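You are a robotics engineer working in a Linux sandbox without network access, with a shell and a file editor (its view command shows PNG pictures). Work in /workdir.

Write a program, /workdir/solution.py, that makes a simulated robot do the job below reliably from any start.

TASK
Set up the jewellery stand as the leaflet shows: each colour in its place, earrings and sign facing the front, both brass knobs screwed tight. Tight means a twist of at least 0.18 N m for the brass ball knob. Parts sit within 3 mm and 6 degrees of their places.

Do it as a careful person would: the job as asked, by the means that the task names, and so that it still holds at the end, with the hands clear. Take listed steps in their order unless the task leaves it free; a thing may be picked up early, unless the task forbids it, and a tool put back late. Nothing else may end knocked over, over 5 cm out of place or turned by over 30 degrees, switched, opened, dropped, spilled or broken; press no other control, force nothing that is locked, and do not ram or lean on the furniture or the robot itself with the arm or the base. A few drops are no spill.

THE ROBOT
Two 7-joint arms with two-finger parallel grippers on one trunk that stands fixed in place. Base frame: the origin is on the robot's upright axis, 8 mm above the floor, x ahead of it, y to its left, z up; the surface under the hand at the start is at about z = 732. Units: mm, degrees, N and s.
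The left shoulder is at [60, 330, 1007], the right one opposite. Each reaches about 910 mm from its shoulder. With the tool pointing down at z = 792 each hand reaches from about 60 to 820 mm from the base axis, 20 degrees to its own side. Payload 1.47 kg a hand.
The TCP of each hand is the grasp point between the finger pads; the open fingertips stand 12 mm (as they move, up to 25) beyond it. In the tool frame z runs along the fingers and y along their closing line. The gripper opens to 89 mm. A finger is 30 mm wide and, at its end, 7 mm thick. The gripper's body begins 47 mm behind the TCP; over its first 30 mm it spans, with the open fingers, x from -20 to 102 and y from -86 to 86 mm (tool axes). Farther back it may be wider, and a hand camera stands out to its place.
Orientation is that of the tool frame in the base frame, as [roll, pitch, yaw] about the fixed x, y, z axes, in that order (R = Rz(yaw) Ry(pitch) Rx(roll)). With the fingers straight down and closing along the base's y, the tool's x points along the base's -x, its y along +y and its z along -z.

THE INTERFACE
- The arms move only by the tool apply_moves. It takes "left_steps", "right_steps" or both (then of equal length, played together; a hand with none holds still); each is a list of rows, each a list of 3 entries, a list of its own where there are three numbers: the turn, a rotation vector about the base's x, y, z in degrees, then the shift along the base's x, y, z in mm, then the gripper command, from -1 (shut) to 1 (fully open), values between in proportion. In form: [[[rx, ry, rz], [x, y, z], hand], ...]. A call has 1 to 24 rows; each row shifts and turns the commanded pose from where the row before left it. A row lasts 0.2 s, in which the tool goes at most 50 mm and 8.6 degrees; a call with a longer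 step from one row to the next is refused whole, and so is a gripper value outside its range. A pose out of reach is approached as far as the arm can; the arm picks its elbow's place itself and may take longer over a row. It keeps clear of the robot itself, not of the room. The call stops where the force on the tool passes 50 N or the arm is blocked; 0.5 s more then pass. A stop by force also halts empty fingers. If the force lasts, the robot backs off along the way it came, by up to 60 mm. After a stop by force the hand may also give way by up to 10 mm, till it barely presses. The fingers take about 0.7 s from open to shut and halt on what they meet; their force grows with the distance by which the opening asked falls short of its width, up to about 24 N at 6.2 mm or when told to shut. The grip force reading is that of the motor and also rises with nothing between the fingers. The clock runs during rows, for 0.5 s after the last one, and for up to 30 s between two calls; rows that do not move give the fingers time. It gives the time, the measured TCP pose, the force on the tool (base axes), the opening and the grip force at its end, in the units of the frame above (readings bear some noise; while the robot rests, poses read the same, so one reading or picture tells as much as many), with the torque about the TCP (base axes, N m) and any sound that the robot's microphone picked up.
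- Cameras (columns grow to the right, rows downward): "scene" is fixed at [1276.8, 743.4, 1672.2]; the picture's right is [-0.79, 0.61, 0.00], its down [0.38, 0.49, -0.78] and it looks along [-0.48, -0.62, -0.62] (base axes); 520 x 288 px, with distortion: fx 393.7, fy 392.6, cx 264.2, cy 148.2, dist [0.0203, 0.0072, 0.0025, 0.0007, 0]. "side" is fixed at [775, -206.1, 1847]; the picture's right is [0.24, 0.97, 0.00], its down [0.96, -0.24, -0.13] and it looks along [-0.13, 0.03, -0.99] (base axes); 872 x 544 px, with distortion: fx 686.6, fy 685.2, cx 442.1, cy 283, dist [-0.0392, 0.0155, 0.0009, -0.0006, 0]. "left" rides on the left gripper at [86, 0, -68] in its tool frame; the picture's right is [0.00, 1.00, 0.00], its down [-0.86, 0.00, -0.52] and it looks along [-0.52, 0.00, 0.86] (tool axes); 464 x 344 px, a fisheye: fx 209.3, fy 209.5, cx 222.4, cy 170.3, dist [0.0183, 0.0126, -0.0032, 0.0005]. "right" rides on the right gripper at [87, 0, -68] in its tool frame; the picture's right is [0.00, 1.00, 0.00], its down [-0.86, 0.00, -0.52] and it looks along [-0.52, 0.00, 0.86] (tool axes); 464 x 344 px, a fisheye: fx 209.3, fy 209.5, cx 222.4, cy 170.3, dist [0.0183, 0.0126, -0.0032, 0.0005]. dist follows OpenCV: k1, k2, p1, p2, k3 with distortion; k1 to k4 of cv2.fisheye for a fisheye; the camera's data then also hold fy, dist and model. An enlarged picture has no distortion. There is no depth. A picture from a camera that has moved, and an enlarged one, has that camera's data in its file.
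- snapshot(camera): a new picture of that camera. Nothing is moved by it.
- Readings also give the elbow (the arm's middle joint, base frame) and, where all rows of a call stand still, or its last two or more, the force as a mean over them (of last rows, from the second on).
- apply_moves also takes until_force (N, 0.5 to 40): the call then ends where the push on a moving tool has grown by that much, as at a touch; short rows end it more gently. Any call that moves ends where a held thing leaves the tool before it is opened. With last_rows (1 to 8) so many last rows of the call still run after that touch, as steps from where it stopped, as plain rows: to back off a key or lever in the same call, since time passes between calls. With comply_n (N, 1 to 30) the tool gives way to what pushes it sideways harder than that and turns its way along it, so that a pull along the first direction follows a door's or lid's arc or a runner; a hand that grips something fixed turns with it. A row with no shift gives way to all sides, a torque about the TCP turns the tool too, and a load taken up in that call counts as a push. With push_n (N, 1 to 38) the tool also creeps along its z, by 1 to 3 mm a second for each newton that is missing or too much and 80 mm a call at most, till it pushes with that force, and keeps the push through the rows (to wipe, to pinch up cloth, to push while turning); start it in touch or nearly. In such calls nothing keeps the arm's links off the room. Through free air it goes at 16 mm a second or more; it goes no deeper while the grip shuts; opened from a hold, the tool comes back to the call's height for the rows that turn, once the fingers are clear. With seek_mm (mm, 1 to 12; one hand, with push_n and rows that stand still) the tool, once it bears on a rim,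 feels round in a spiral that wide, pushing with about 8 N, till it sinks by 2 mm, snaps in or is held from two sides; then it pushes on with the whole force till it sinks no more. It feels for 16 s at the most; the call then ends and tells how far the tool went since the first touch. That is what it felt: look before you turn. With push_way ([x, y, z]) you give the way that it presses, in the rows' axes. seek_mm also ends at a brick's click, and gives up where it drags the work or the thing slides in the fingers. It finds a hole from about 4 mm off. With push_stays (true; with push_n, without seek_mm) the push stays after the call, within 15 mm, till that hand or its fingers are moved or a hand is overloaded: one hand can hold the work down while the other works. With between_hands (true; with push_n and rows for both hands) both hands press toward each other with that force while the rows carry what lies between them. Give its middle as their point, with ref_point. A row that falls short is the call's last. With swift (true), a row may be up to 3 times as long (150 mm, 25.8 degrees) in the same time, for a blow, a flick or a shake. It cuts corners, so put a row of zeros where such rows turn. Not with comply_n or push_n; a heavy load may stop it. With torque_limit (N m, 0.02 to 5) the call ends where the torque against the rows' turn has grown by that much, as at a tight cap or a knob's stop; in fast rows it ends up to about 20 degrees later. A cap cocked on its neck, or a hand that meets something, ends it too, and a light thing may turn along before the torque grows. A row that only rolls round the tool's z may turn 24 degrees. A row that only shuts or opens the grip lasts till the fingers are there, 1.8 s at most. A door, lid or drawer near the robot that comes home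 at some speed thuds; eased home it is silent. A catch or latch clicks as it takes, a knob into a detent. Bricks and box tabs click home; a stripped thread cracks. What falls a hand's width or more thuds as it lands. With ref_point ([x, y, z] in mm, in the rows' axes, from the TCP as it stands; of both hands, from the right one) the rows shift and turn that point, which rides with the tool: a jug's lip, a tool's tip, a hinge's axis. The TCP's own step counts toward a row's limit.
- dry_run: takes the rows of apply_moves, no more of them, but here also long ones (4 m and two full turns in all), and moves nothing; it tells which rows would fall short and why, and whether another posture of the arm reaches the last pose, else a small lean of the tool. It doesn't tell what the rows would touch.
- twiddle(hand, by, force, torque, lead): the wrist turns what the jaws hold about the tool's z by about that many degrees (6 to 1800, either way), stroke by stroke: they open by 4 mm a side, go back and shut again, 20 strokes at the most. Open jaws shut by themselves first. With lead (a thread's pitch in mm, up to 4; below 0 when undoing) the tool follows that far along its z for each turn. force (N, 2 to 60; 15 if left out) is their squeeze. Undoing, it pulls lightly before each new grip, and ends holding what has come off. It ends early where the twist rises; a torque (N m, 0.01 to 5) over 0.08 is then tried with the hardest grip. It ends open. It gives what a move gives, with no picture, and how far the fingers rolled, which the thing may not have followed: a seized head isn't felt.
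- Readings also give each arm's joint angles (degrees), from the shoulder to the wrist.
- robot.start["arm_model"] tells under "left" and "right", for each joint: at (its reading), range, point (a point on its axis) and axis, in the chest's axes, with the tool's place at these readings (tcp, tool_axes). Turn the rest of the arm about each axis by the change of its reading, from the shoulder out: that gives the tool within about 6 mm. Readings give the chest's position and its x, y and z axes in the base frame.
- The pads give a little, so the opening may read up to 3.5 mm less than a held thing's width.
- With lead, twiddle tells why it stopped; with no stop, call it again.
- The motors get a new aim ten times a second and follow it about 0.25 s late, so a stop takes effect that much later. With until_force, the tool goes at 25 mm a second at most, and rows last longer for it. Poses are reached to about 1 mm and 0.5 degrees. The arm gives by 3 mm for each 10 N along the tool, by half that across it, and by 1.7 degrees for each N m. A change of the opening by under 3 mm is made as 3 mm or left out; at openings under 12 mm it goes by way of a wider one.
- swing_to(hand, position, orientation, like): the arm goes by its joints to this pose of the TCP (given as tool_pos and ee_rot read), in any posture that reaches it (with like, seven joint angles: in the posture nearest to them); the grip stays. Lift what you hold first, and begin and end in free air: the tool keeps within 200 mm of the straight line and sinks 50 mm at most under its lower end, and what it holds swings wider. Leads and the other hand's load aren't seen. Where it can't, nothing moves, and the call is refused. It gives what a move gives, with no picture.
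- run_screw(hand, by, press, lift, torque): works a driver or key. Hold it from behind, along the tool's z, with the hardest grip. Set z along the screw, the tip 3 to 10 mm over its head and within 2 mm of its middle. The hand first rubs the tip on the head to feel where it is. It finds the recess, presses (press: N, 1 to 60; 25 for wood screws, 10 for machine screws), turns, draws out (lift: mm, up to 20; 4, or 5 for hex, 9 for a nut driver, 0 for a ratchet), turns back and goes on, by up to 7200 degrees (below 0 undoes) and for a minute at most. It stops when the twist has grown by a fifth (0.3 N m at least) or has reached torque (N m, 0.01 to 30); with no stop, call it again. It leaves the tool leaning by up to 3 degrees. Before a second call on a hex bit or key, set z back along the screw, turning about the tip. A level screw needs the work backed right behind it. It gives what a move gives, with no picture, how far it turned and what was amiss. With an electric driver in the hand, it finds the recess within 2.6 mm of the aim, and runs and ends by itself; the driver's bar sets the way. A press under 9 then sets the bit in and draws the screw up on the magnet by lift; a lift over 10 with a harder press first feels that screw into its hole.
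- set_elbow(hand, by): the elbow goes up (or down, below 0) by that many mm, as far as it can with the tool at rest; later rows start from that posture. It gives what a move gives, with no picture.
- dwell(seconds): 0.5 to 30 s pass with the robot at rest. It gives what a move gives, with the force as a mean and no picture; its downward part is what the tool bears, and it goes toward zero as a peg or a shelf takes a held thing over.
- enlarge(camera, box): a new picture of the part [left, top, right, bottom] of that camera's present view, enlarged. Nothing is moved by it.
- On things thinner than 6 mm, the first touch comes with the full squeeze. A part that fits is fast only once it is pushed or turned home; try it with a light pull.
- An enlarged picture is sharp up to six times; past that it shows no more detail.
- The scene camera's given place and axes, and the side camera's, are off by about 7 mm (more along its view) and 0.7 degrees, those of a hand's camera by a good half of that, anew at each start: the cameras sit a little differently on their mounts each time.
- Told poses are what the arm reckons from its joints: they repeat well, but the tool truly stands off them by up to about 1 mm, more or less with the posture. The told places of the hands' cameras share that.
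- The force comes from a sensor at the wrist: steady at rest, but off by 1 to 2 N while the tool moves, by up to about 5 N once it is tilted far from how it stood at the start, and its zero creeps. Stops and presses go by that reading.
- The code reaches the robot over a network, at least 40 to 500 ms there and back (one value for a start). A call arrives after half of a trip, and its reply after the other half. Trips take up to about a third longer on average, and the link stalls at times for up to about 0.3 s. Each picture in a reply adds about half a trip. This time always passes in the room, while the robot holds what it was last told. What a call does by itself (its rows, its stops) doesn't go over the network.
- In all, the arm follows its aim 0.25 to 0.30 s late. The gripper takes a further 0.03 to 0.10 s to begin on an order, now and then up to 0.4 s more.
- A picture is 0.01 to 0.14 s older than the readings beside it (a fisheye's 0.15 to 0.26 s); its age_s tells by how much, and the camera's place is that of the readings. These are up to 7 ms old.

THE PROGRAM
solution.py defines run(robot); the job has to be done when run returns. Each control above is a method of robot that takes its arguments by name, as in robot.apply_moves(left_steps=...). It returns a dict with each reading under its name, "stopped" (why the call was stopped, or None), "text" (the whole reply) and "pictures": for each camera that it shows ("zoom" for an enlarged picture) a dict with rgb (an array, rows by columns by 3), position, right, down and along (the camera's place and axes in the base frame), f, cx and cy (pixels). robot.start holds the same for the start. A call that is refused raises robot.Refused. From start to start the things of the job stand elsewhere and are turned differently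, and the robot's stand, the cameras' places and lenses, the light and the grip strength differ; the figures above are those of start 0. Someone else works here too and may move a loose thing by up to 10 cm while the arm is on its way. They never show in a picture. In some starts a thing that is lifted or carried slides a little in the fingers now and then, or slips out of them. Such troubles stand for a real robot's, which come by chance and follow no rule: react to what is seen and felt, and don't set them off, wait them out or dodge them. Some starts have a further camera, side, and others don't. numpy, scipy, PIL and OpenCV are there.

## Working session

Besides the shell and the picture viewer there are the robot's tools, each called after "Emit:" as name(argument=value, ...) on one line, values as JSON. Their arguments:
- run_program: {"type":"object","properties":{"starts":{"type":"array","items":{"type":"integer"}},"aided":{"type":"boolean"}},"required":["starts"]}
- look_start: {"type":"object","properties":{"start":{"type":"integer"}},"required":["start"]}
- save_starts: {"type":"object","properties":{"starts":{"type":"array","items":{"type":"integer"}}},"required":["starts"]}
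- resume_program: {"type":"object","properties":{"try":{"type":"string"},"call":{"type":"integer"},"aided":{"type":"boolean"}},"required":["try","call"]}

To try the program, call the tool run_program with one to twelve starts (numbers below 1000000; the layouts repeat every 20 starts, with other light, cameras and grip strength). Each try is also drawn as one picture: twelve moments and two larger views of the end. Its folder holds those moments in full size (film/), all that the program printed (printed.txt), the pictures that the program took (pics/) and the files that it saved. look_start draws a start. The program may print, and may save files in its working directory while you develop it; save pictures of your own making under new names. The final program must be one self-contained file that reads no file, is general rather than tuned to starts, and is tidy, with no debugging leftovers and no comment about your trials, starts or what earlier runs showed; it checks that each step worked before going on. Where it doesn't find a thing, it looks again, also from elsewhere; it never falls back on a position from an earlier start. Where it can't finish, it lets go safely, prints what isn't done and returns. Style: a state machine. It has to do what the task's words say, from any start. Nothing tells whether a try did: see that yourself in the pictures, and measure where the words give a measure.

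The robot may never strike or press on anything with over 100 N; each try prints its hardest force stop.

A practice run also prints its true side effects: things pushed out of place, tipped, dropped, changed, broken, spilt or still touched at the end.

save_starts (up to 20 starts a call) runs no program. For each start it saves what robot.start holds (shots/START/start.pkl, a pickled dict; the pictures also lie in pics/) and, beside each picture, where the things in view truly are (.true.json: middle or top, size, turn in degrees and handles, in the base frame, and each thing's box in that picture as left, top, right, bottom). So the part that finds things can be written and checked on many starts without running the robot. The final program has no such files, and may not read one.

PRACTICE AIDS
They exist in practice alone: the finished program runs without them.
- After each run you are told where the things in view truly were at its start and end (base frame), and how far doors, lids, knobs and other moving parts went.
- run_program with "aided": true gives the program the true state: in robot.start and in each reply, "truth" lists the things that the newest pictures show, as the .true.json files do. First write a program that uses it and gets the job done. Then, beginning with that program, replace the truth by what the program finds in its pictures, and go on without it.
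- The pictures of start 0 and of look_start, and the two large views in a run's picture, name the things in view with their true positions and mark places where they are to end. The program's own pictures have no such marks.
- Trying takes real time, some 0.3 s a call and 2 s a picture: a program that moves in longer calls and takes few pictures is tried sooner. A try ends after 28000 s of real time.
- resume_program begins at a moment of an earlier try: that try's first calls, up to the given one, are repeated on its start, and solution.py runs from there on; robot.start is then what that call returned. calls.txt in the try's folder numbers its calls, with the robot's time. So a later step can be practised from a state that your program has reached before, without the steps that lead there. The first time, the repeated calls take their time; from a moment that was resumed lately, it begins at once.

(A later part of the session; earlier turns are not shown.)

View /workdir/v/a.png

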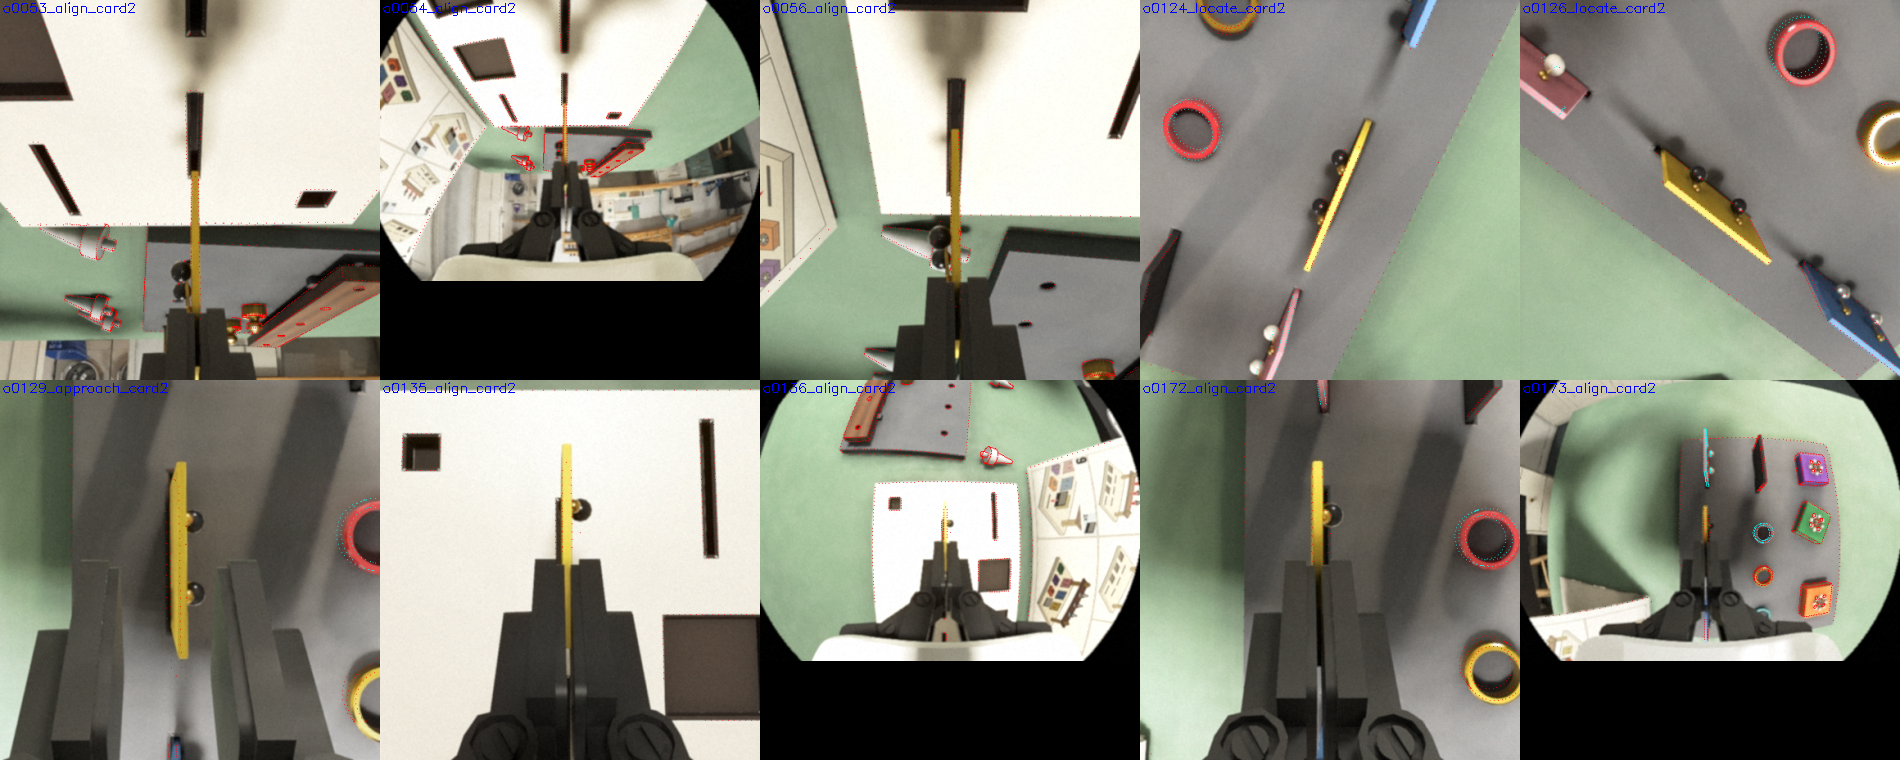

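```bash
cd /workdir && wc -l src/*.py && cat src/10_geometry.py src/20_kit.py
```

```text
   217 src/10_geometry.py
   210 src/20_kit.py
   308 src/30_pictures.py
   319 src/35_scene.py
    94 src/40_arm.py
   278 src/45_hand.py
   340 src/50_plan.py
   111 src/55_look.py
   355 src/60_job.py
  2232 total
import collections
import copy
import enum
import functools
import itertools
from dataclasses import dataclass, field

import cv2
import numpy as np
from scipy.spatial import ConvexHull
from scipy.spatial.transform import Rotation

# ---------------------------------------------------------------------------
# Geometry. Poses are 4 x 4 matrices; lengths are in mm, angles in degrees.
# ---------------------------------------------------------------------------

X, Y, Z = np.eye(3)


def unit(v):
    v = np.asarray(v, float)
    return v / np.maximum(np.linalg.norm(v, axis=-1, keepdims=True), 1e-12)


def norm(v):
    return np.linalg.norm(v, axis=-1)


def shift(x=0.0, y=0.0, z=0.0):
    pose = np.eye(4)
    pose[:3, 3] = x, y, z
    return pose


def turn(vector, about=None):
    """A turn by a rotation vector, about the origin or about a point."""
    pose = np.eye(4)
    pose[:3, :3] = cv2.Rodrigues(np.radians(np.asarray(vector, float)))[0]
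    if about is not None:
        pose[:3, 3] = about - pose[:3, :3] @ about
    return pose


def inverse(pose):
    result = np.eye(4)
    result[:3, :3] = pose[:3, :3].T
    result[:3, 3] = -pose[:3, 3] @ pose[:3, :3]
    return result


def apply(pose, points):
    return np.asarray(points, float) @ pose[:3, :3].T + pose[:3, 3]


def turn_between(start, end):
    """The rotation vector, in base axes, that leads from one pose to another."""
    return Rotation.from_matrix(end[:3, :3] @ start[:3, :3].T).as_rotvec(degrees=True)


def angle(a, b):
    return float(np.degrees(np.arccos(np.clip(unit(a) @ unit(b), -1, 1))))


def tilt_of(pose):
    return angle(pose[:3, 2], Z)


def swing(a, b):
    """The shortest rotation vector that takes direction a to direction b."""
    axis = np.cross(a, b)
    if norm(axis) < 1e-9:
        axis = np.cross(a, X if abs(a[0]) < 0.9 else Y)
    return unit(axis) * angle(a, b)


def heading(v):
    return float(np.degrees(np.arctan2(v[1], v[0])))


def blend(start, end, share):
    pose = turn(turn_between(start, end) * share) @ start
    pose[:3, 3] = start[:3, 3] + share * (end[:3, 3] - start[:3, 3])
    return pose


def both_ways(values):
    return [0] + [sign * value for value in values for sign in (1, -1)]


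def circle(radius, z, count):
    phase = (np.arange(count) + 0.5) * 2 * np.pi / count
    return np.c_[radius * np.cos(phase), radius * np.sin(phase), np.full(count, float(z))]


class Shape:
    """A solid made of convex pieces, with the edges that a camera can see on it.

    Its trim is a set of surface points that differ from its main colour and so tell its sides apart.
    """

    def __init__(self, spacing=1.5):
        self.spacing = spacing
        self.corners, self.planes, self.rounds = [], [], []
        self.points = self.tangents = self.trim = np.zeros((0, 3))
        self.middle, self.radius = np.zeros(3), 0.0

    def piece(self, corners):
        corners = np.asarray(corners, float)
        self.corners.append(corners)
        self.planes.append(np.unique(np.round(ConvexHull(corners).equations, 5), axis=0))
        self.cloud = np.vstack(self.corners)
        self.all_planes = np.vstack(self.planes)
        self.first_plane = np.cumsum([0] + [len(p) for p in self.planes[:-1]])
        self.middle = (self.cloud.min(0) + self.cloud.max(0)) / 2
        self.half_size = self.cloud.max(0) - self.middle
        self.radius = norm(self.cloud - self.middle).max()
        return self

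    def mark(self, points, tangents):
        self.points = np.vstack([self.points, points])
        self.tangents = np.vstack([self.tangents, np.broadcast_to(unit(tangents), np.shape(points))])
        return self

    def trimmed(self, xs, ys, zs):
        self.trim = np.array(list(itertools.product(xs, ys, zs)), float)
        return self

    def line(self, a, b, spacing=None):
        a, b = np.asarray(a, float), np.asarray(b, float)
        count = max(1, round(norm(b - a) / (spacing or self.spacing)))
        return self.mark(a + np.outer((np.arange(count) + 1) / (count + 1), b - a), b - a)

    def loop(self, corners, spacing=None):
        for a, b in zip(corners, np.roll(corners, 1, axis=0)):
            self.line(a, b, spacing)
        return self

    def oblong(self, x, y, z, size_x, size_y, spacing=None):
        signs = np.array([[-1, -1, 0], [1, -1, 0], [1, 1, 0], [-1, 1, 0]])
        return self.loop(signs * [size_x / 2, size_y / 2, 0] + [x, y, z], spacing)

    def rim(self, radius, z, x=0.0, y=0.0):
        points = circle(radius, 0, max(12, round(2 * np.pi * radius / self.spacing)))
        return self.mark(points + [x, y, z], np.cross(Z, points))

    def box(self, xs, ys, zs, edges=True, spacing=None, pose=np.eye(4)):
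        corners = apply(pose, list(itertools.product(xs, ys, zs)))
        for i, bit in itertools.product(range(8), (1, 2, 4)):
            if edges and not i & bit:
                self.line(corners[i], corners[i | bit], spacing)
        return self.piece(corners)

    def lathe(self, *profile, rims=(0, -1)):
        """A convex body of revolution about z, from (radius, z) pairs."""
        self.rounds += list(zip(profile, profile[1:]))
        for index in rims:
            self.rim(*profile[index])
        return self.piece(np.vstack([circle(r, z, 20) for r, z in profile]))

    def edges(self, eye):
        """Points and tangents of the creases, and of the outlines seen from the eye."""
        points, tangents = [self.points], [self.tangents]
        for (r0, z0), (r1, z1) in self.rounds:
            cosine = (r0 + (r1 - r0) * (eye[2] - z0) / (z1 - z0)) / max(norm(eye[:2]), 1e-6)
            if abs(cosine) >= 0.97:
                continue
            count = max(1, round(np.hypot(r1 - r0, z1 - z0) / self.spacing))
            for side in (-1, 1):
                phase = np.arctan2(eye[1], eye[0]) + side * np.arccos(cosine)
                out = np.array([np.cos(phase), np.sin(phase), 0])
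                along = (r1 - r0) * out + (z1 - z0) * Z
                points.append(r0 * out + z0 * Z + np.outer((np.arange(count) + 0.5) / count, along))
                tangents.append(np.tile(unit(along), (count, 1)))
        return np.vstack(points), np.vstack(tangents)

    def skin(self):
        """Points along the edges of all pieces, for measuring gaps."""
        points = [self.cloud]
        for corners in self.corners:
            hull = ConvexHull(corners)
            for face, side in zip(*np.nonzero(hull.neighbors > np.arange(len(hull.neighbors))[:, None])):
                if hull.equations[face, :3] @ hull.equations[hull.neighbors[face, side], :3] < 0.999:
                    a, b = corners[np.delete(hull.simplices[face], side)]
                    points.append(np.linspace(a, b, int(norm(b - a) / 4) + 2)[1:-1])
        return np.vstack(points)

    def distance(self, points):
        """A lower bound of each point's distance from the solid, negative inside it."""
        heights = points @ self.all_planes[:, :3].T + self.all_planes[:, 3]
        return np.maximum.reduceat(heights, self.first_plane, axis=1).min(1)

    def hides(self, points, eye, grown=0.0):
        """Which of the points the solid hides from the eye."""
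        if not len(points):
            return np.zeros(0, bool)
        normals, offsets = self.all_planes[:, :3], self.all_planes[:, 3] - grown
        here = points @ normals.T + offsets
        fall = here - (normals @ eye + offsets)
        fall[np.abs(fall) < 1e-9] = 1e-9
        crossing = here / fall
        enters = np.maximum.reduceat(np.where(fall > 0, crossing, 0), self.first_plane, axis=1)
        leaves = np.minimum.reduceat(np.where(fall < 0, crossing, 1), self.first_plane, axis=1)
        return (np.maximum(enters, 0) < np.minimum(leaves, 1)).any(1)


def gap_between(first, second, most):
    """The gap between two (shape, pose) pairs, measured up to most mm."""
    if norm(apply(first[1], first[0].middle) - apply(second[1], second[0].middle)) \
            > first[0].radius + second[0].radius + most:
        return most
    for (shape, pose), (other, other_pose) in ((first, second), (second, first)):
        points = apply(inverse(other_pose) @ pose, shape.skin)
        points = points[(np.abs(points - other.middle) < other.half_size + most).all(1)]
        if len(points):
            most = min(most, other.distance(points).min())
    return most
# ---------------------------------------------------------------------------
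# The kit. In each thing's own frame x is its front and z = 0 its underside.
# ---------------------------------------------------------------------------

OPEN = 88.9
NOMINAL_TABLE = 738.0
PLINTH_TOP, TRAY_TOP, RAIL_TOP = 24.0, 16.0, 24.0
POST_FLOOR, SLOT_FLOOR, POCKET_FLOOR, TRAY_FLOOR = 9.5, 12.0, 18.0, 4.0
POST_SHOULDER, POST_HEIGHT, BRIDGE_THICKNESS, PEG, COLLAR_TOP = 86.3, 106.6, 12.0, 9.0, 20.0
KNOB_WIDTH, THREAD_TURNS = 25, 6
POST_X, POST_YS = -66.0, (-122.0, 122.0)
CONE_YS = (-62.0, 0.0, 62.0)
SLOT_X, SLOT_YS = -4.0, (-75.0, 0.0, 75.0)
FRONT_X, POCKET_YS, SIGN_Y = 60.0, (-110.0, -40.0, 30.0), 106.0
TRAY_POST_YS, TRAY_CONE_YS = (-116.0, -56.0), (5.0, 60.0, 115.0)
TRAY_SLOT_X, TRAY_SLOT_YS = -74.8, (-88.0, 0.0, 88.0)

# The leaflet's colours, from left to right as seen from the front.
LEAFLET_COLOURS = {
    "ring": ("gold", "red", "teal"),
    "card": ("pink", "blue", "yellow"),
    "pad": ("green", "purple", "orange"),
}

# Hue, its tolerance, and the range of saturation, in light that makes the trays neutral.
COLOURS = {
    "gold": (44, 14, 0.22, 1.1), "walnut": (23, 10, 0.22, 0.62), "orange": (25, 10, 0.55, 1.1),
    "yellow": (48, 12, 0.4, 1.1), "green": (132, 16, 0.3, 1.1), "teal": (176, 18, 0.1, 1.1),
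    "blue": (213, 16, 0.16, 1.1), "purple": (274, 20, 0.22, 1.1), "pink": (355, 20, 0.11, 0.5),
    "red": (359, 10, 0.33, 1.1), "grey": (0, 999, -1, 0.1), "black": (0, 999, -1, 0.3),
    "cream": (0, 999, -1, 0.16),
}


def finger_tip(opening):
    """How far the fingertips stand beyond the TCP; their links swing out as they close."""
    return np.sqrt(55.0 ** 2 - (opening / 2 - 9.0) ** 2) - 29.9


@functools.lru_cache(maxsize=None)
def hand_shape(opening, whole=True):
    """The gripper in the tool frame: the whole of it, or only what its own camera sees."""
    shape, tip, half = Shape(), finger_tip(opening), opening / 2
    knuckle = np.interp(opening, [0, 45, OPEN], [53, 73, 87])
    profile = [(15.7, -40), (15.7, -3), (14.8, -0.9), (12.7, 0)]
    for side in (-1, 1):
        shape.piece([[sign * x, side * (half + y), tip + z] for x, z in profile for sign in (-1, 1) for y in (0, 7)])
        shape.box((-7.5, 7.5), (side * (half + 6), side * (half + 14)), (tip - 40, tip - 6), edges=False)
        shape.box((-15, 15), (side * (half + 2), side * (half + 19)), (tip - 56, tip - 38), edges=False)
        shape.box((-10, 10), (side * (half + 10), side * (half + 35)), (tip - 75, tip - 50), edges=False)
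        shape.box((-7, 7), (side * 30, side * knuckle), (-90, tip - 60), edges=False)
    shape.box((-24, 24), (-53, 53), (-85, -47), edges=False).box((-37, 37), (-51, 51), (-150, -85), edges=False)
    if whole:
        shape.box((-58, -30), (-20, 20), (-122, -76), edges=False).box((37, 75), (-6, 6), (-125, -88), edges=False)
        shape.box((74, 110), (-14, 14), (-96, -60), edges=False)
    return shape


def finger_shape(opening):
    """The fingers with the edges that they show to the hand camera."""
    shape, tip, half = Shape(1.0), finger_tip(opening), opening / 2 + 0.1
    for side in (-1, 1):
        shape.box((-14, 14), (side * (half + 1), side * (half + 6)), (tip - 30, tip - 2), edges=False)
        shape.line([-15.1, side * half, tip - 32], [-15.1, side * half, tip - 4.5])
        shape.line([-12, side * half, tip - 0.8], [12, side * half, tip - 0.8])
        shape.line([15.6, side * (half + 7), tip - 18], [15.6, side * (half + 7), tip - 4.5])
        shape.line([14.7, side * (half + 2.5), tip - 0.9], [14.7, side * (half + 6.5), tip - 0.9], 0.4)
        shape.line([7.5, side * (half + 14), tip - 28], [7.5, side * (half + 14), tip - 12])
    return shape


def plinth_shape():
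    shape = Shape(2.5).box((-95, 95), (-150, 150), (0, PLINTH_TOP), edges=False)
    shape.oblong(0, 0, PLINTH_TOP, 190, 300, 5.0).oblong(FRONT_X, SIGN_Y, PLINTH_TOP, 6.1, 61.1)
    for x, ys, size in ((POST_X, POST_YS, (16.5, 16.5)), (SLOT_X, SLOT_YS, (5.5, 53)), (FRONT_X, POCKET_YS, (43, 43))):
        for y in ys:
            shape.oblong(x, y, PLINTH_TOP, *size)
    return shape


def leaflet_shape():
    """The leaning sheet, with its origin in the middle of its lower edge, and the prop behind it."""
    rounding = 2 * unit([way for way in itertools.product((-1, 0, 1), repeat=3) if any(way)])
    sheet = np.vstack([rounding + [-2, y, z] for y in (-208, 208) for z in (2, 298)])
    shape = Shape(8.0).piece(apply(turn(-30 * Y), sheet))
    shape.loop(apply(turn(-30 * Y), [[0, -210, 3], [0, 210, 3], [0, 210, 300], [0, -210, 300]]))
    return shape.piece([[x, y, z] for x, z in ((-6, 0), (-200, 0), (-200, 5), (-135, 215)) for y in (-205, 205)])


def bridge_shape():
    shape = Shape(1.2).box((-21, 21), (-140, 140), (0, BRIDGE_THICKNESS), spacing=3.0)
    for radius, ys in ((3.85, POST_YS), (4.2, CONE_YS)):
        for y in ys:
            shape.rim(radius, BRIDGE_THICKNESS, y=y)
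    return shape


def knob_shape():
    shape = Shape(1.5).lathe((12.65, 0.4), (12.65, 11), (12, 12), rims=(0, 1, 2)).lathe((9, 12), (5, 14), rims=(0,))
    return shape.lathe((5, 14), (5, 17), rims=()).lathe((5, 17), (8, 20), (8, 24), (4.5, 27.2), (1, 29.5), rims=(1, 2))


def ring_shape():
    shape, outer, inner = Shape(1.5), circle(11.65, 0, 16), circle(9.35, 0, 16)
    for i in range(16):
        wall = np.array([outer[i - 1], outer[i], inner[i - 1], inner[i]])
        shape.piece(np.vstack([wall, wall + 7.6 * Z]))
    shape.rounds.append(((11.65, 0.5), (11.65, 7.5)))
    return shape.rim(11.65, 0.55).rim(11.65, 7.6).rim(9.15, 0).rim(9.15, 8.45)


def card_shape():
    shape = Shape(2.0).box((-1.2, 1.2), (-25, 25), (0, 64))
    for y in (-11, 11):
        shape.box((1.2, 7.8), (y - 2.2, y + 2.2), (28.8, 33.2), edges=False)
        shape.loop(circle(3.3, 4.5, 12)[:, ::-1] + [0, y, 31])
        shape.box((1.2, 4.5), (y - 2, y + 2), (34.5, 47.5), edges=False)
    return shape.trimmed([4.5], (-12, -10, 10, 12), (28.7, 33.3))


def pad_shape():
    shape = Shape(2.0).box((-19.85, 19.85), (-19.85, 19.85), (0, 15.85)).rim(3.8, 18.8)
    shape.piece(np.vstack([circle(10.5, 15.85, 8), circle(9, 18, 8)]))
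    shape.piece(np.vstack([circle(2, 18, 6), circle(1, 22, 6)]))
    for x, y, z in circle(8.55, 19.7, 4):
        shape.rim(2.2, z, x, y)
    return shape.trimmed((-5, 0, 5), (-5, 5), [18.1])


def sign_shape():
    shape = Shape(2.0).box((-1.5, 1.5), (-29, 29), (0, 52))
    shape.loop([[1.5, -26, 17], [1.5, 26, 17], [1.5, 26, 49], [1.5, -26, 49]])
    return shape.trimmed([1.5], (-22, 0, 22), (20, 32, 46))


def frame_tray_shape():
    shape = Shape(2.5).box((-100, 100), (-150, 150), (0, TRAY_TOP), spacing=6.0)
    for y in TRAY_CONE_YS:
        shape.rim(4.6, TRAY_TOP, POST_X, y)
    for y in TRAY_POST_YS:
        shape.oblong(POST_X, y, TRAY_TOP, 16.5, 16.5)
    for y in (-90, 90):
        shape.box((35, 89), (y - 5, y + 5), (TRAY_TOP, RAIL_TOP), edges=False)
    return shape


def jewellery_tray_shape():
    shape = Shape(4.0).box((-110, 110), (-135, 135), (0, TRAY_TOP), spacing=6.0)
    for y in TRAY_SLOT_YS:
        shape.oblong(TRAY_SLOT_X, y, TRAY_TOP, 3.4, 54.4)
    return shape


SHAPES = {
    "plinth": plinth_shape(),
    "leaflet": leaflet_shape(),
    "frame tray": frame_tray_shape(),
    "jewellery tray": jewellery_tray_shape(),
    "post": Shape(1.2).box((-6.9, 6.9), (-6.9, 6.9), (0, POST_SHOULDER), spacing=2.5)
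                      .lathe((3, POST_SHOULDER), (3, POST_HEIGHT)),
    "bridge": bridge_shape(),
    "knob": knob_shape(),
    "cone": Shape(1.5).lathe((12.5, PEG), (12.5, COLLAR_TOP)).lathe((8.25, COLLAR_TOP), (3, 53))
                      .lathe((3.8, 0.5), (3.8, PEG)),
    "ring": ring_shape(),
    "card": card_shape(),
    "pad": pad_shape(),
    "sign": sign_shape(),
}
BOARDS = ("plinth", "frame tray", "jewellery tray")

# The turn about its own z after which a part looks the same; 0 for round parts.
SYMMETRY = {"post": 90, "bridge": 180, "knob": 0, "cone": 0, "ring": 0, "card": 360, "pad": 90, "sign": 360}

# The ways in which a loose part rests: its tilt about its own y, and the turn after which that looks the same.
RESTS = {
    "post": ((0, 90), (90, 360)),
    "bridge": ((0, 180), (90, 180)),
    "knob": ((0, 0), (90, 360), (112, 360)),
    "cone": ((0, 0), (106, 360)),
    "ring": ((0, 0), (90, 180)),
    "card": ((-90, 360), (101, 360), (78, 360)),
    "pad": ((0, 90), (90, 360), (180, 90)),
    "sign": ((-90, 360), (90, 360)),
}
STANDING, SLOTTED = ("knob", "ring", "pad"), ("card", "sign")
SLOT_PLAY = 5.5  # The angle by which a card or the sign can lean in its slot.

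# Where the plinth and the trays hold parts: the board, and the place in its frame.
BRIDGE_TOP = POST_FLOOR + POST_SHOULDER + BRIDGE_THICKNESS
PLACES = {
    "post": [(POST_X, y, POST_FLOOR) for y in POST_YS],
    "bridge": [(POST_X, 0, POST_FLOOR + POST_SHOULDER)],
    "knob": [(POST_X, y, BRIDGE_TOP) for y in POST_YS],
    "cone": [(POST_X, y, BRIDGE_TOP - PEG) for y in CONE_YS],
    "ring": [(POST_X, y, BRIDGE_TOP - PEG + COLLAR_TOP) for y in CONE_YS],
    "card": [(SLOT_X, y, SLOT_FLOOR) for y in SLOT_YS],
    "pad": [(FRONT_X, y, POCKET_FLOOR) for y in POCKET_YS],
    "sign": [(FRONT_X, SIGN_Y, SLOT_FLOOR)],
}
# What each part is set on or into, how far above its place it begins to engage, and from where on it counts as home.
FITS = {"post": ("plinth", 14, 4), "bridge": ("plinth", 21, 4), "knob": ("post", 9, 6.3), "cone": ("bridge", PEG, 3.5),
        "ring": ("cone", 33, 6), "card": ("plinth", 12, 6), "pad": ("plinth", 5, 2.5), "sign": ("plinth", 12, 6)}
TRAY_SEATS = {
    "post": [(POST_X, y, TRAY_FLOOR) for y in TRAY_POST_YS],
    "bridge": [(62, 0, RAIL_TOP)],
    "cone": [(POST_X, y, TRAY_TOP - PEG) for y in TRAY_CONE_YS + TRAY_POST_YS],
    "card": [(TRAY_SLOT_X, y, TRAY_FLOOR) for y in TRAY_SLOT_YS],
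    "sign": [(-12, 86, TRAY_FLOOR)],
}
```

```bash
cd /workdir && cat src/60_job.py
```

```text
# ---------------------------------------------------------------------------
# The job, as a state machine
# ---------------------------------------------------------------------------

SIGHTING = 25.0
MOST_ATTEMPTS = 16
KNOB_OPENING = KNOB_WIDTH + 12
TIGHT, FIRM = 0.21, 0.26  # N m: the least twist that counts, and the twist to aim at

State = enum.Enum("State", "SURVEY CHOOSE LOCATE PLAN APPROACH DRAG GRASP CARRY ALIGN SEAT SET_DOWN RELEASE VERIFY "
                           "MOUNT SCREW TIGHTEN INSPECT RECOVER FINISH")


@dataclass(eq=False)
class Step:
    """Filling one place on the stand or, if there are solids to keep off, moving a part out of their way."""

    kind: str
    index: int = 0
    part: Thing = None
    keep_off: list = field(default_factory=list)
    tight: bool = False
    done: bool = False
    attempts: int = 0

    def takes(self, part):
        return part.kind == self.kind and (self.kind not in LEAFLET_COLOURS
                                           or part.colour == LEAFLET_COLOURS[self.kind][self.index])

    def __str__(self):
        return f"clearing away the {self.part}" if self.keep_off else f"{self.kind} {self.index + 1}"


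def sits_at(part, place):
    """Whether a part is straight and fully down in a place, which then holds it within the tolerance."""
    off, period = inverse(place) @ part.pose, SYMMETRY[part.kind]
    twist = abs((heading(off[:3, 0]) + period / 2) % period - period / 2) if period else 0
    miss = apply(off, part.shape.middle) - part.shape.middle
    return norm(miss[:2]) < 5 and abs(miss[2]) < 2.8 and max(tilt_of(off), twist) < 4.5


class Job:
    """Each state is a method that returns the next state, or raises a Setback."""

    def __init__(self, robot):
        link, self.scene = Link(robot), Scene()
        self.hands = left, right = [Hand(link, self.scene, side) for side in ("left", "right")]
        left.other, right.other = right, left
        self.lookout = Lookout(self.scene, self.hands)
        self.steps = [Step(kind, index) for kind, places in PLACES.items() for index in range(len(places))]
        self.step, self.hand, self.move, self.target = self.steps[0], right, None, None
        self.snags, self.failed = collections.Counter(), collections.defaultdict(list)
        self.stroke, self.turned, self.misses = [], 0.0, 0
        self.surveyed = self.inspected = False

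    def run(self, state=State.SURVEY):
        while state:
            try:
                state = getattr(self, "on_" + state.name.lower())()
            except Setback as setback:
                print(f"{self.step}: {setback}")
                self.step.attempts += 1
                state = State.RECOVER if self.step.attempts < MOST_ATTEMPTS else State.FINISH

    @property
    def part(self):
        return self.step.part

    def place(self, step):
        return self.scene.places(step.kind)[step.index]

    def planner(self):
        return Planner(self.scene, self.hands, self.part, self.failed[self.part])

    def entry(self, reach):
        """How far above a station the part begins to engage with it."""
        return FITS[self.part.kind][1] if reach.station.seat else 0

    def tool_for_pick(self):
        return self.part.pose @ self.move.pick.variant @ self.move.grasp.pose

    def tool_over(self, pose, height):
        return shift(z=height) @ pose @ self.move.put.variant @ inverse(self.hand.grip)

    def height_left(self):
        """How far the held part is above its target."""
        return (self.hand.tool - self.tool_over(self.target, 0))[2, 3]

    def blame_grasp(self, complaint):
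        self.failed[self.part].append((self.hand, self.move.grasp))
        return Setback(complaint)

    def clear_away(self, parts, solids):
        self.steps[:0] = [Step(part.kind, part=part, keep_off=solids) for part in parts]
        return State.CHOOSE

    def judge(self, otherwise):
        """The state that follows from where the part has just been seen."""
        step, part, place = self.step, self.part, self.place(self.step)
        if step.keep_off:
            step.done = all(gap_between((part.shape, part.pose), solid, 45) >= 45 if solid[0] is SHAPES["plinth"]
                            else gap_between((part.shape, part.pose), solid, 12) >= 12 for solid in step.keep_off)
        elif step.kind == "knob":
            threaded = norm(apply(inverse(place), part.pose[:3, 3]) - 2 * Z) < 5
            if threaded and not step.tight:
                return State.MOUNT
            step.done = step.tight = threaded
        else:
            step.done = sits_at(part, place)
        return State.CHOOSE if step.done else otherwise

    def on_survey(self):
        scene, kinds = self.scene, list(PLACES)
        for hand in self.hands:
            hand.unfold()
        self.lookout.survey()
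        self.surveyed = True
        self.steps = [Step(s.kind, s.index, tight=s.tight, attempts=s.attempts) for s in self.steps if not s.keep_off]
        self.steps.sort(key=lambda s: (kinds.index(s.kind), -norm(self.place(s)[:3, 3] - scene.tray_of(s.kind).middle)))
        return self.clear_away(scene.overshadowed(), [(scene.plinth.shape, scene.plinth.pose)])

    def on_choose(self):
        """Take the next step. Among steps of one kind, parts that have given trouble come last."""
        waiting = [step for step in self.steps if not step.done]
        if not self.surveyed or not waiting:
            return State.INSPECT if self.surveyed else State.SURVEY
        placed = [step.part for step in self.steps if step.done and not step.keep_off]
        pairs = [(step, part) for step in waiting for part in self.scene.parts
                 if step.kind == waiting[0].kind and step.takes(part) and part not in placed]

        def rank(pair):
            step, part = pair
            there = part.pose is not None and norm((part.pose - self.place(step))[:3, 3]) < 8
            return (not there, self.snags[part], waiting.index(step), part is not step.part,
                    999 if part.pose is None else tilt_of(part.pose))

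        self.step, self.step.part = (waiting[0], waiting[0].part) if waiting[0].keep_off else min(pairs, key=rank)
        return State.LOCATE

    def on_locate(self):
        if self.part.pose is None or not self.lookout.locate(self.part):
            self.lookout.search(self.part)
        return self.judge(State.PLAN)

    def on_plan(self):
        step, part, planner = self.step, self.part, self.planner()
        step.attempts += 1
        if step.attempts >= MOST_ATTEMPTS:
            raise Setback("too many attempts")
        if step.keep_off:
            self.move = planner.carry_aside(step.keep_off)
            step.done = not self.move
            return State.APPROACH if self.move else State.CHOOSE
        way = way_into(part.kind, self.place(step))
        if not self.scene.in_the_way(part, way):
            self.move = planner.first_carry(self.place(step))
            if not self.move and (self.snags[part] or len(PLACES[part.kind]) == 1):
                self.move = planner.drag(self.place(step))
            if not self.move:
                self.snags[part] += 1
                raise Setback(f"no grip takes the {part} to its place for now")
            if not self.move.drags:
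                return State.APPROACH
            way = way_along(part.pose, self.move.put.station.pose)
        blockers = self.scene.in_the_way(part, way)
        return self.clear_away(blockers, [(part.shape, pose) for pose in way]) if blockers else State.APPROACH

    def on_approach(self):
        self.hand = hand = self.move.hand
        scene, part = self.scene, self.part
        hand.open(self.move.pick.opening)
        hand.travel(shift(z=HOVER) @ self.tool_for_pick())
        pictures = [hand.zoom(part.middle, part.shape.radius + 15)]
        pose = fit(pictures, part.shape, part.pose, scene.solids(part), 2.5, 0.01, spin=3 if SYMMETRY[part.kind] else 0.01)
        if scene.rate(part, pose, pictures) < FAINT:
            raise self.blame_grasp(f"the {part} is no longer where it was")
        part.pose, self.inspected = pose, False
        return State.DRAG if self.move.drags else State.GRASP

    def on_drag(self):
        hand, end = self.hand, self.move.put.station.pose
        hand.lower_to(shift(z=2) @ self.tool_for_pick())
        hand.press(2, 5)
        tool = end @ self.move.grasp.pose
        hand.slide(straight(hand.aim, shift(z=(hand.aim - tool)[2, 3]) @ tool, 3), 5)
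        hand.rise(HOVER)
        self.part.pose = end
        return State.LOCATE

    def on_grasp(self):
        hand = self.hand
        if hand.lower_to(self.tool_for_pick()) > 2:
            raise self.blame_grasp("the fingers have met something on their way down")
        self.part.pose = self.part.pose @ self.move.pick.variant
        if not hand.pinch(self.part, self.move.grasp.width):
            raise self.blame_grasp(f"the fingers have not shut on the {self.part}")
        hand.rise(max(22, self.entry(self.move.pick) + 8))
        self.misses = 0
        return State.CARRY

    def on_carry(self):
        self.hand.travel(self.tool_over(self.move.put.station.pose, self.entry(self.move.put) + SIGHTING))
        return State.ALIGN

    def on_align(self):
        """Measure the held part and its target in the same pictures."""
        scene, hand, part, move, station = self.scene, self.hand, self.part, self.move, self.move.put.station
        mouth = apply(station.pose, self.entry(move.put) * Z)
        pictures = [hand.zoom((part.middle + mouth) / 2, part.shape.radius + SIGHTING), hand.snapshot()]
        if hand.regrip(pictures[0]):
            self.misses += 1
            if self.misses > 3:
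                raise self.blame_grasp(f"the {part} keeps sliding in the fingers")
            move.put = self.planner().put_down(hand, station) or move.put
            return State.CARRY
        board, change = scene.board_under(station.pose), None
        if board:
            change = scene.anchor(board, pictures, part)
        if change is not None:
            station.pose = change @ station.pose
        elif board is scene.plinth:
            self.surveyed = False
            raise Setback("the plinth is no longer where it was")
        on_stand = station.seat and board is scene.plinth
        self.target = scene.true_place(part.kind, station.pose, pictures) if on_stand else station.pose
        return State.SEAT if station.seat else State.SET_DOWN

    def on_seat(self):
        """Press the part home, rubbing it over the rim if it does not sink at once."""
        hand, kind, entry = self.hand, self.part.kind, self.entry(self.move.put)
        above, home = self.tool_over(self.target, entry + 2.5), FITS[kind][2]
        hand.go(straight(hand.aim, above, 7) + [above])
        weight = hand.weight
        hand.press(entry + 2.5, 6)
        if self.height_left() > home:
            hand.slide([shift(*point) @ hand.aim for point in (*circle(1.5, 0, 10), 0 * Z)], 3)
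            hand.press(self.height_left(), 6)
        if self.height_left() <= home:
            return State.RELEASE
        hand.rise(9)
        if kind == "knob" and hand.weight > weight + 0.6:  # The post comes along, so the thread has taken.
            hand.press(9, 6)
            return State.RELEASE
        hand.rise(entry + 5)
        self.misses += 1
        if self.misses > 3:
            raise self.blame_grasp(f"the {self.part} does not go into its place")
        return State.CARRY

    def on_set_down(self):
        self.hand.lower_to(self.tool_over(self.target, -0.5))
        return State.RELEASE

    def on_release(self):
        if self.part.kind in SLOTTED:
            self.hand.steady()
        self.hand.open(self.move.put.opening)
        self.hand.rise(HOVER)
        variant = self.move.put.variant
        self.part.pose = self.target @ variant if tilt_of(variant) < 1 else self.target
        return State.VERIFY if self.move.put.station.goal else State.LOCATE

    def on_verify(self):
        scene, part = self.scene, self.part
        score, pose = scene.find_in(part, [self.hand.zoom(part.middle, part.shape.radius + 15)], part.pose)
        if score < LIKELY:
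            return State.LOCATE
        part.pose = pose
        return self.judge(State.LOCATE)

    def on_mount(self):
        """Bring open fingers round a knob that sits on its thread."""
        self.target = self.place(self.step)
        self.target[:2, 3] = (self.target[:2, 3] + self.part.pose[:2, 3]) / 2
        self.hand, grasp, yaws = self.planner().stroke(self.target)
        self.stroke, self.turned = [self.target @ turn(yaw * Z) @ grasp.pose for yaw in yaws], 0.0
        self.hand.open(KNOB_OPENING)
        self.hand.travel(shift(z=HOVER) @ self.stroke[0])
        if self.hand.lower_to(self.stroke[0]) > 2:
            raise Setback("the fingers have met something on their way down")
        return State.SCREW

    def on_screw(self):
        """Turn the knob by one stroke, and come back with open fingers."""
        hand = self.hand
        if self.turned > 1.7 * THREAD_TURNS * 360:
            raise Setback("the knob turns without getting tight")
        if not hand.shut(KNOB_WIDTH):
            raise Setback("the fingers have not shut on the knob")
        resists = hand.move(self.stroke, torque_limit=0.15)
        self.unwind()
        return State.TIGHTEN if resists else State.SCREW

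    def unwind(self):
        hand, stroke = self.hand, self.stroke
        here = np.argmin([norm(turn_between(tool, hand.tool)) for tool in stroke])
        self.turned += 10 + here * norm(turn_between(*stroke[:2]))
        hand.open(KNOB_OPENING)
        hand.go(straight(hand.aim, stroke[here]) + stroke[here::-1])

    def on_tighten(self):
        """Turn the knob on in small steps, until the wrist feels a firm twist."""
        hand, axis_point = self.hand, self.target[:3, 3]
        slack, most = hand.twist(axis_point), 0.0
        hand.shut(KNOB_WIDTH)
        for yaw in np.arange(2.5, min(33, 7.5 * len(self.stroke) - 7), 2.5):
            hand.go([turn(-yaw * Z, axis_point) @ self.stroke[0]] * 2)
            most = max(most, hand.twist(axis_point) - slack)
            if most >= FIRM:
                break
        self.unwind()
        if most < TIGHT:
            return State.SCREW
        print(f"{self.step}: tightened with {most:.2f} N m")
        self.step.tight, self.part.pose = True, self.target
        hand.rise(HOVER)
        return State.VERIFY

    def on_inspect(self):
        """Look the finished stand over, and go back to any part that is not plainly in its place."""
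        scene = self.scene
        if self.inspected:
            return State.FINISH
        self.inspected = True
        pictures = self.lookout.views(scene.plinth.middle + 40 * Z, 170, 2)
        scene.anchor(scene.plinth, pictures)
        for step in (step for step in self.steps if not step.keep_off):
            part = step.part
            score, pose = scene.find_in(part, pictures, self.place(step))
            step.done = score > FAINT and sits_at(part, self.place(step))
        return State.CHOOSE

    def on_recover(self):
        """Take a held part back to where it came from, or else set it down where it is; then get clear."""
        hand, move = self.hand, self.move
        if hand.held and move.put is not move.pick:
            move.put, self.misses = move.pick, 0
            return State.CARRY
        for hand in self.hands:
            hand.withdraw()
        return State.CHOOSE

    def on_finish(self):
        for hand in self.hands:
            try:
                hand.withdraw()
                hand.park()
            except Setback as setback:
                print(f"Getting clear: {setback}")
        waiting = [str(step) for step in self.steps if not step.done and not step.keep_off]
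        print("Not done: " + ", ".join(waiting) if waiting else "The stand is set up.")


def run(robot):
    Job(robot).run()
```

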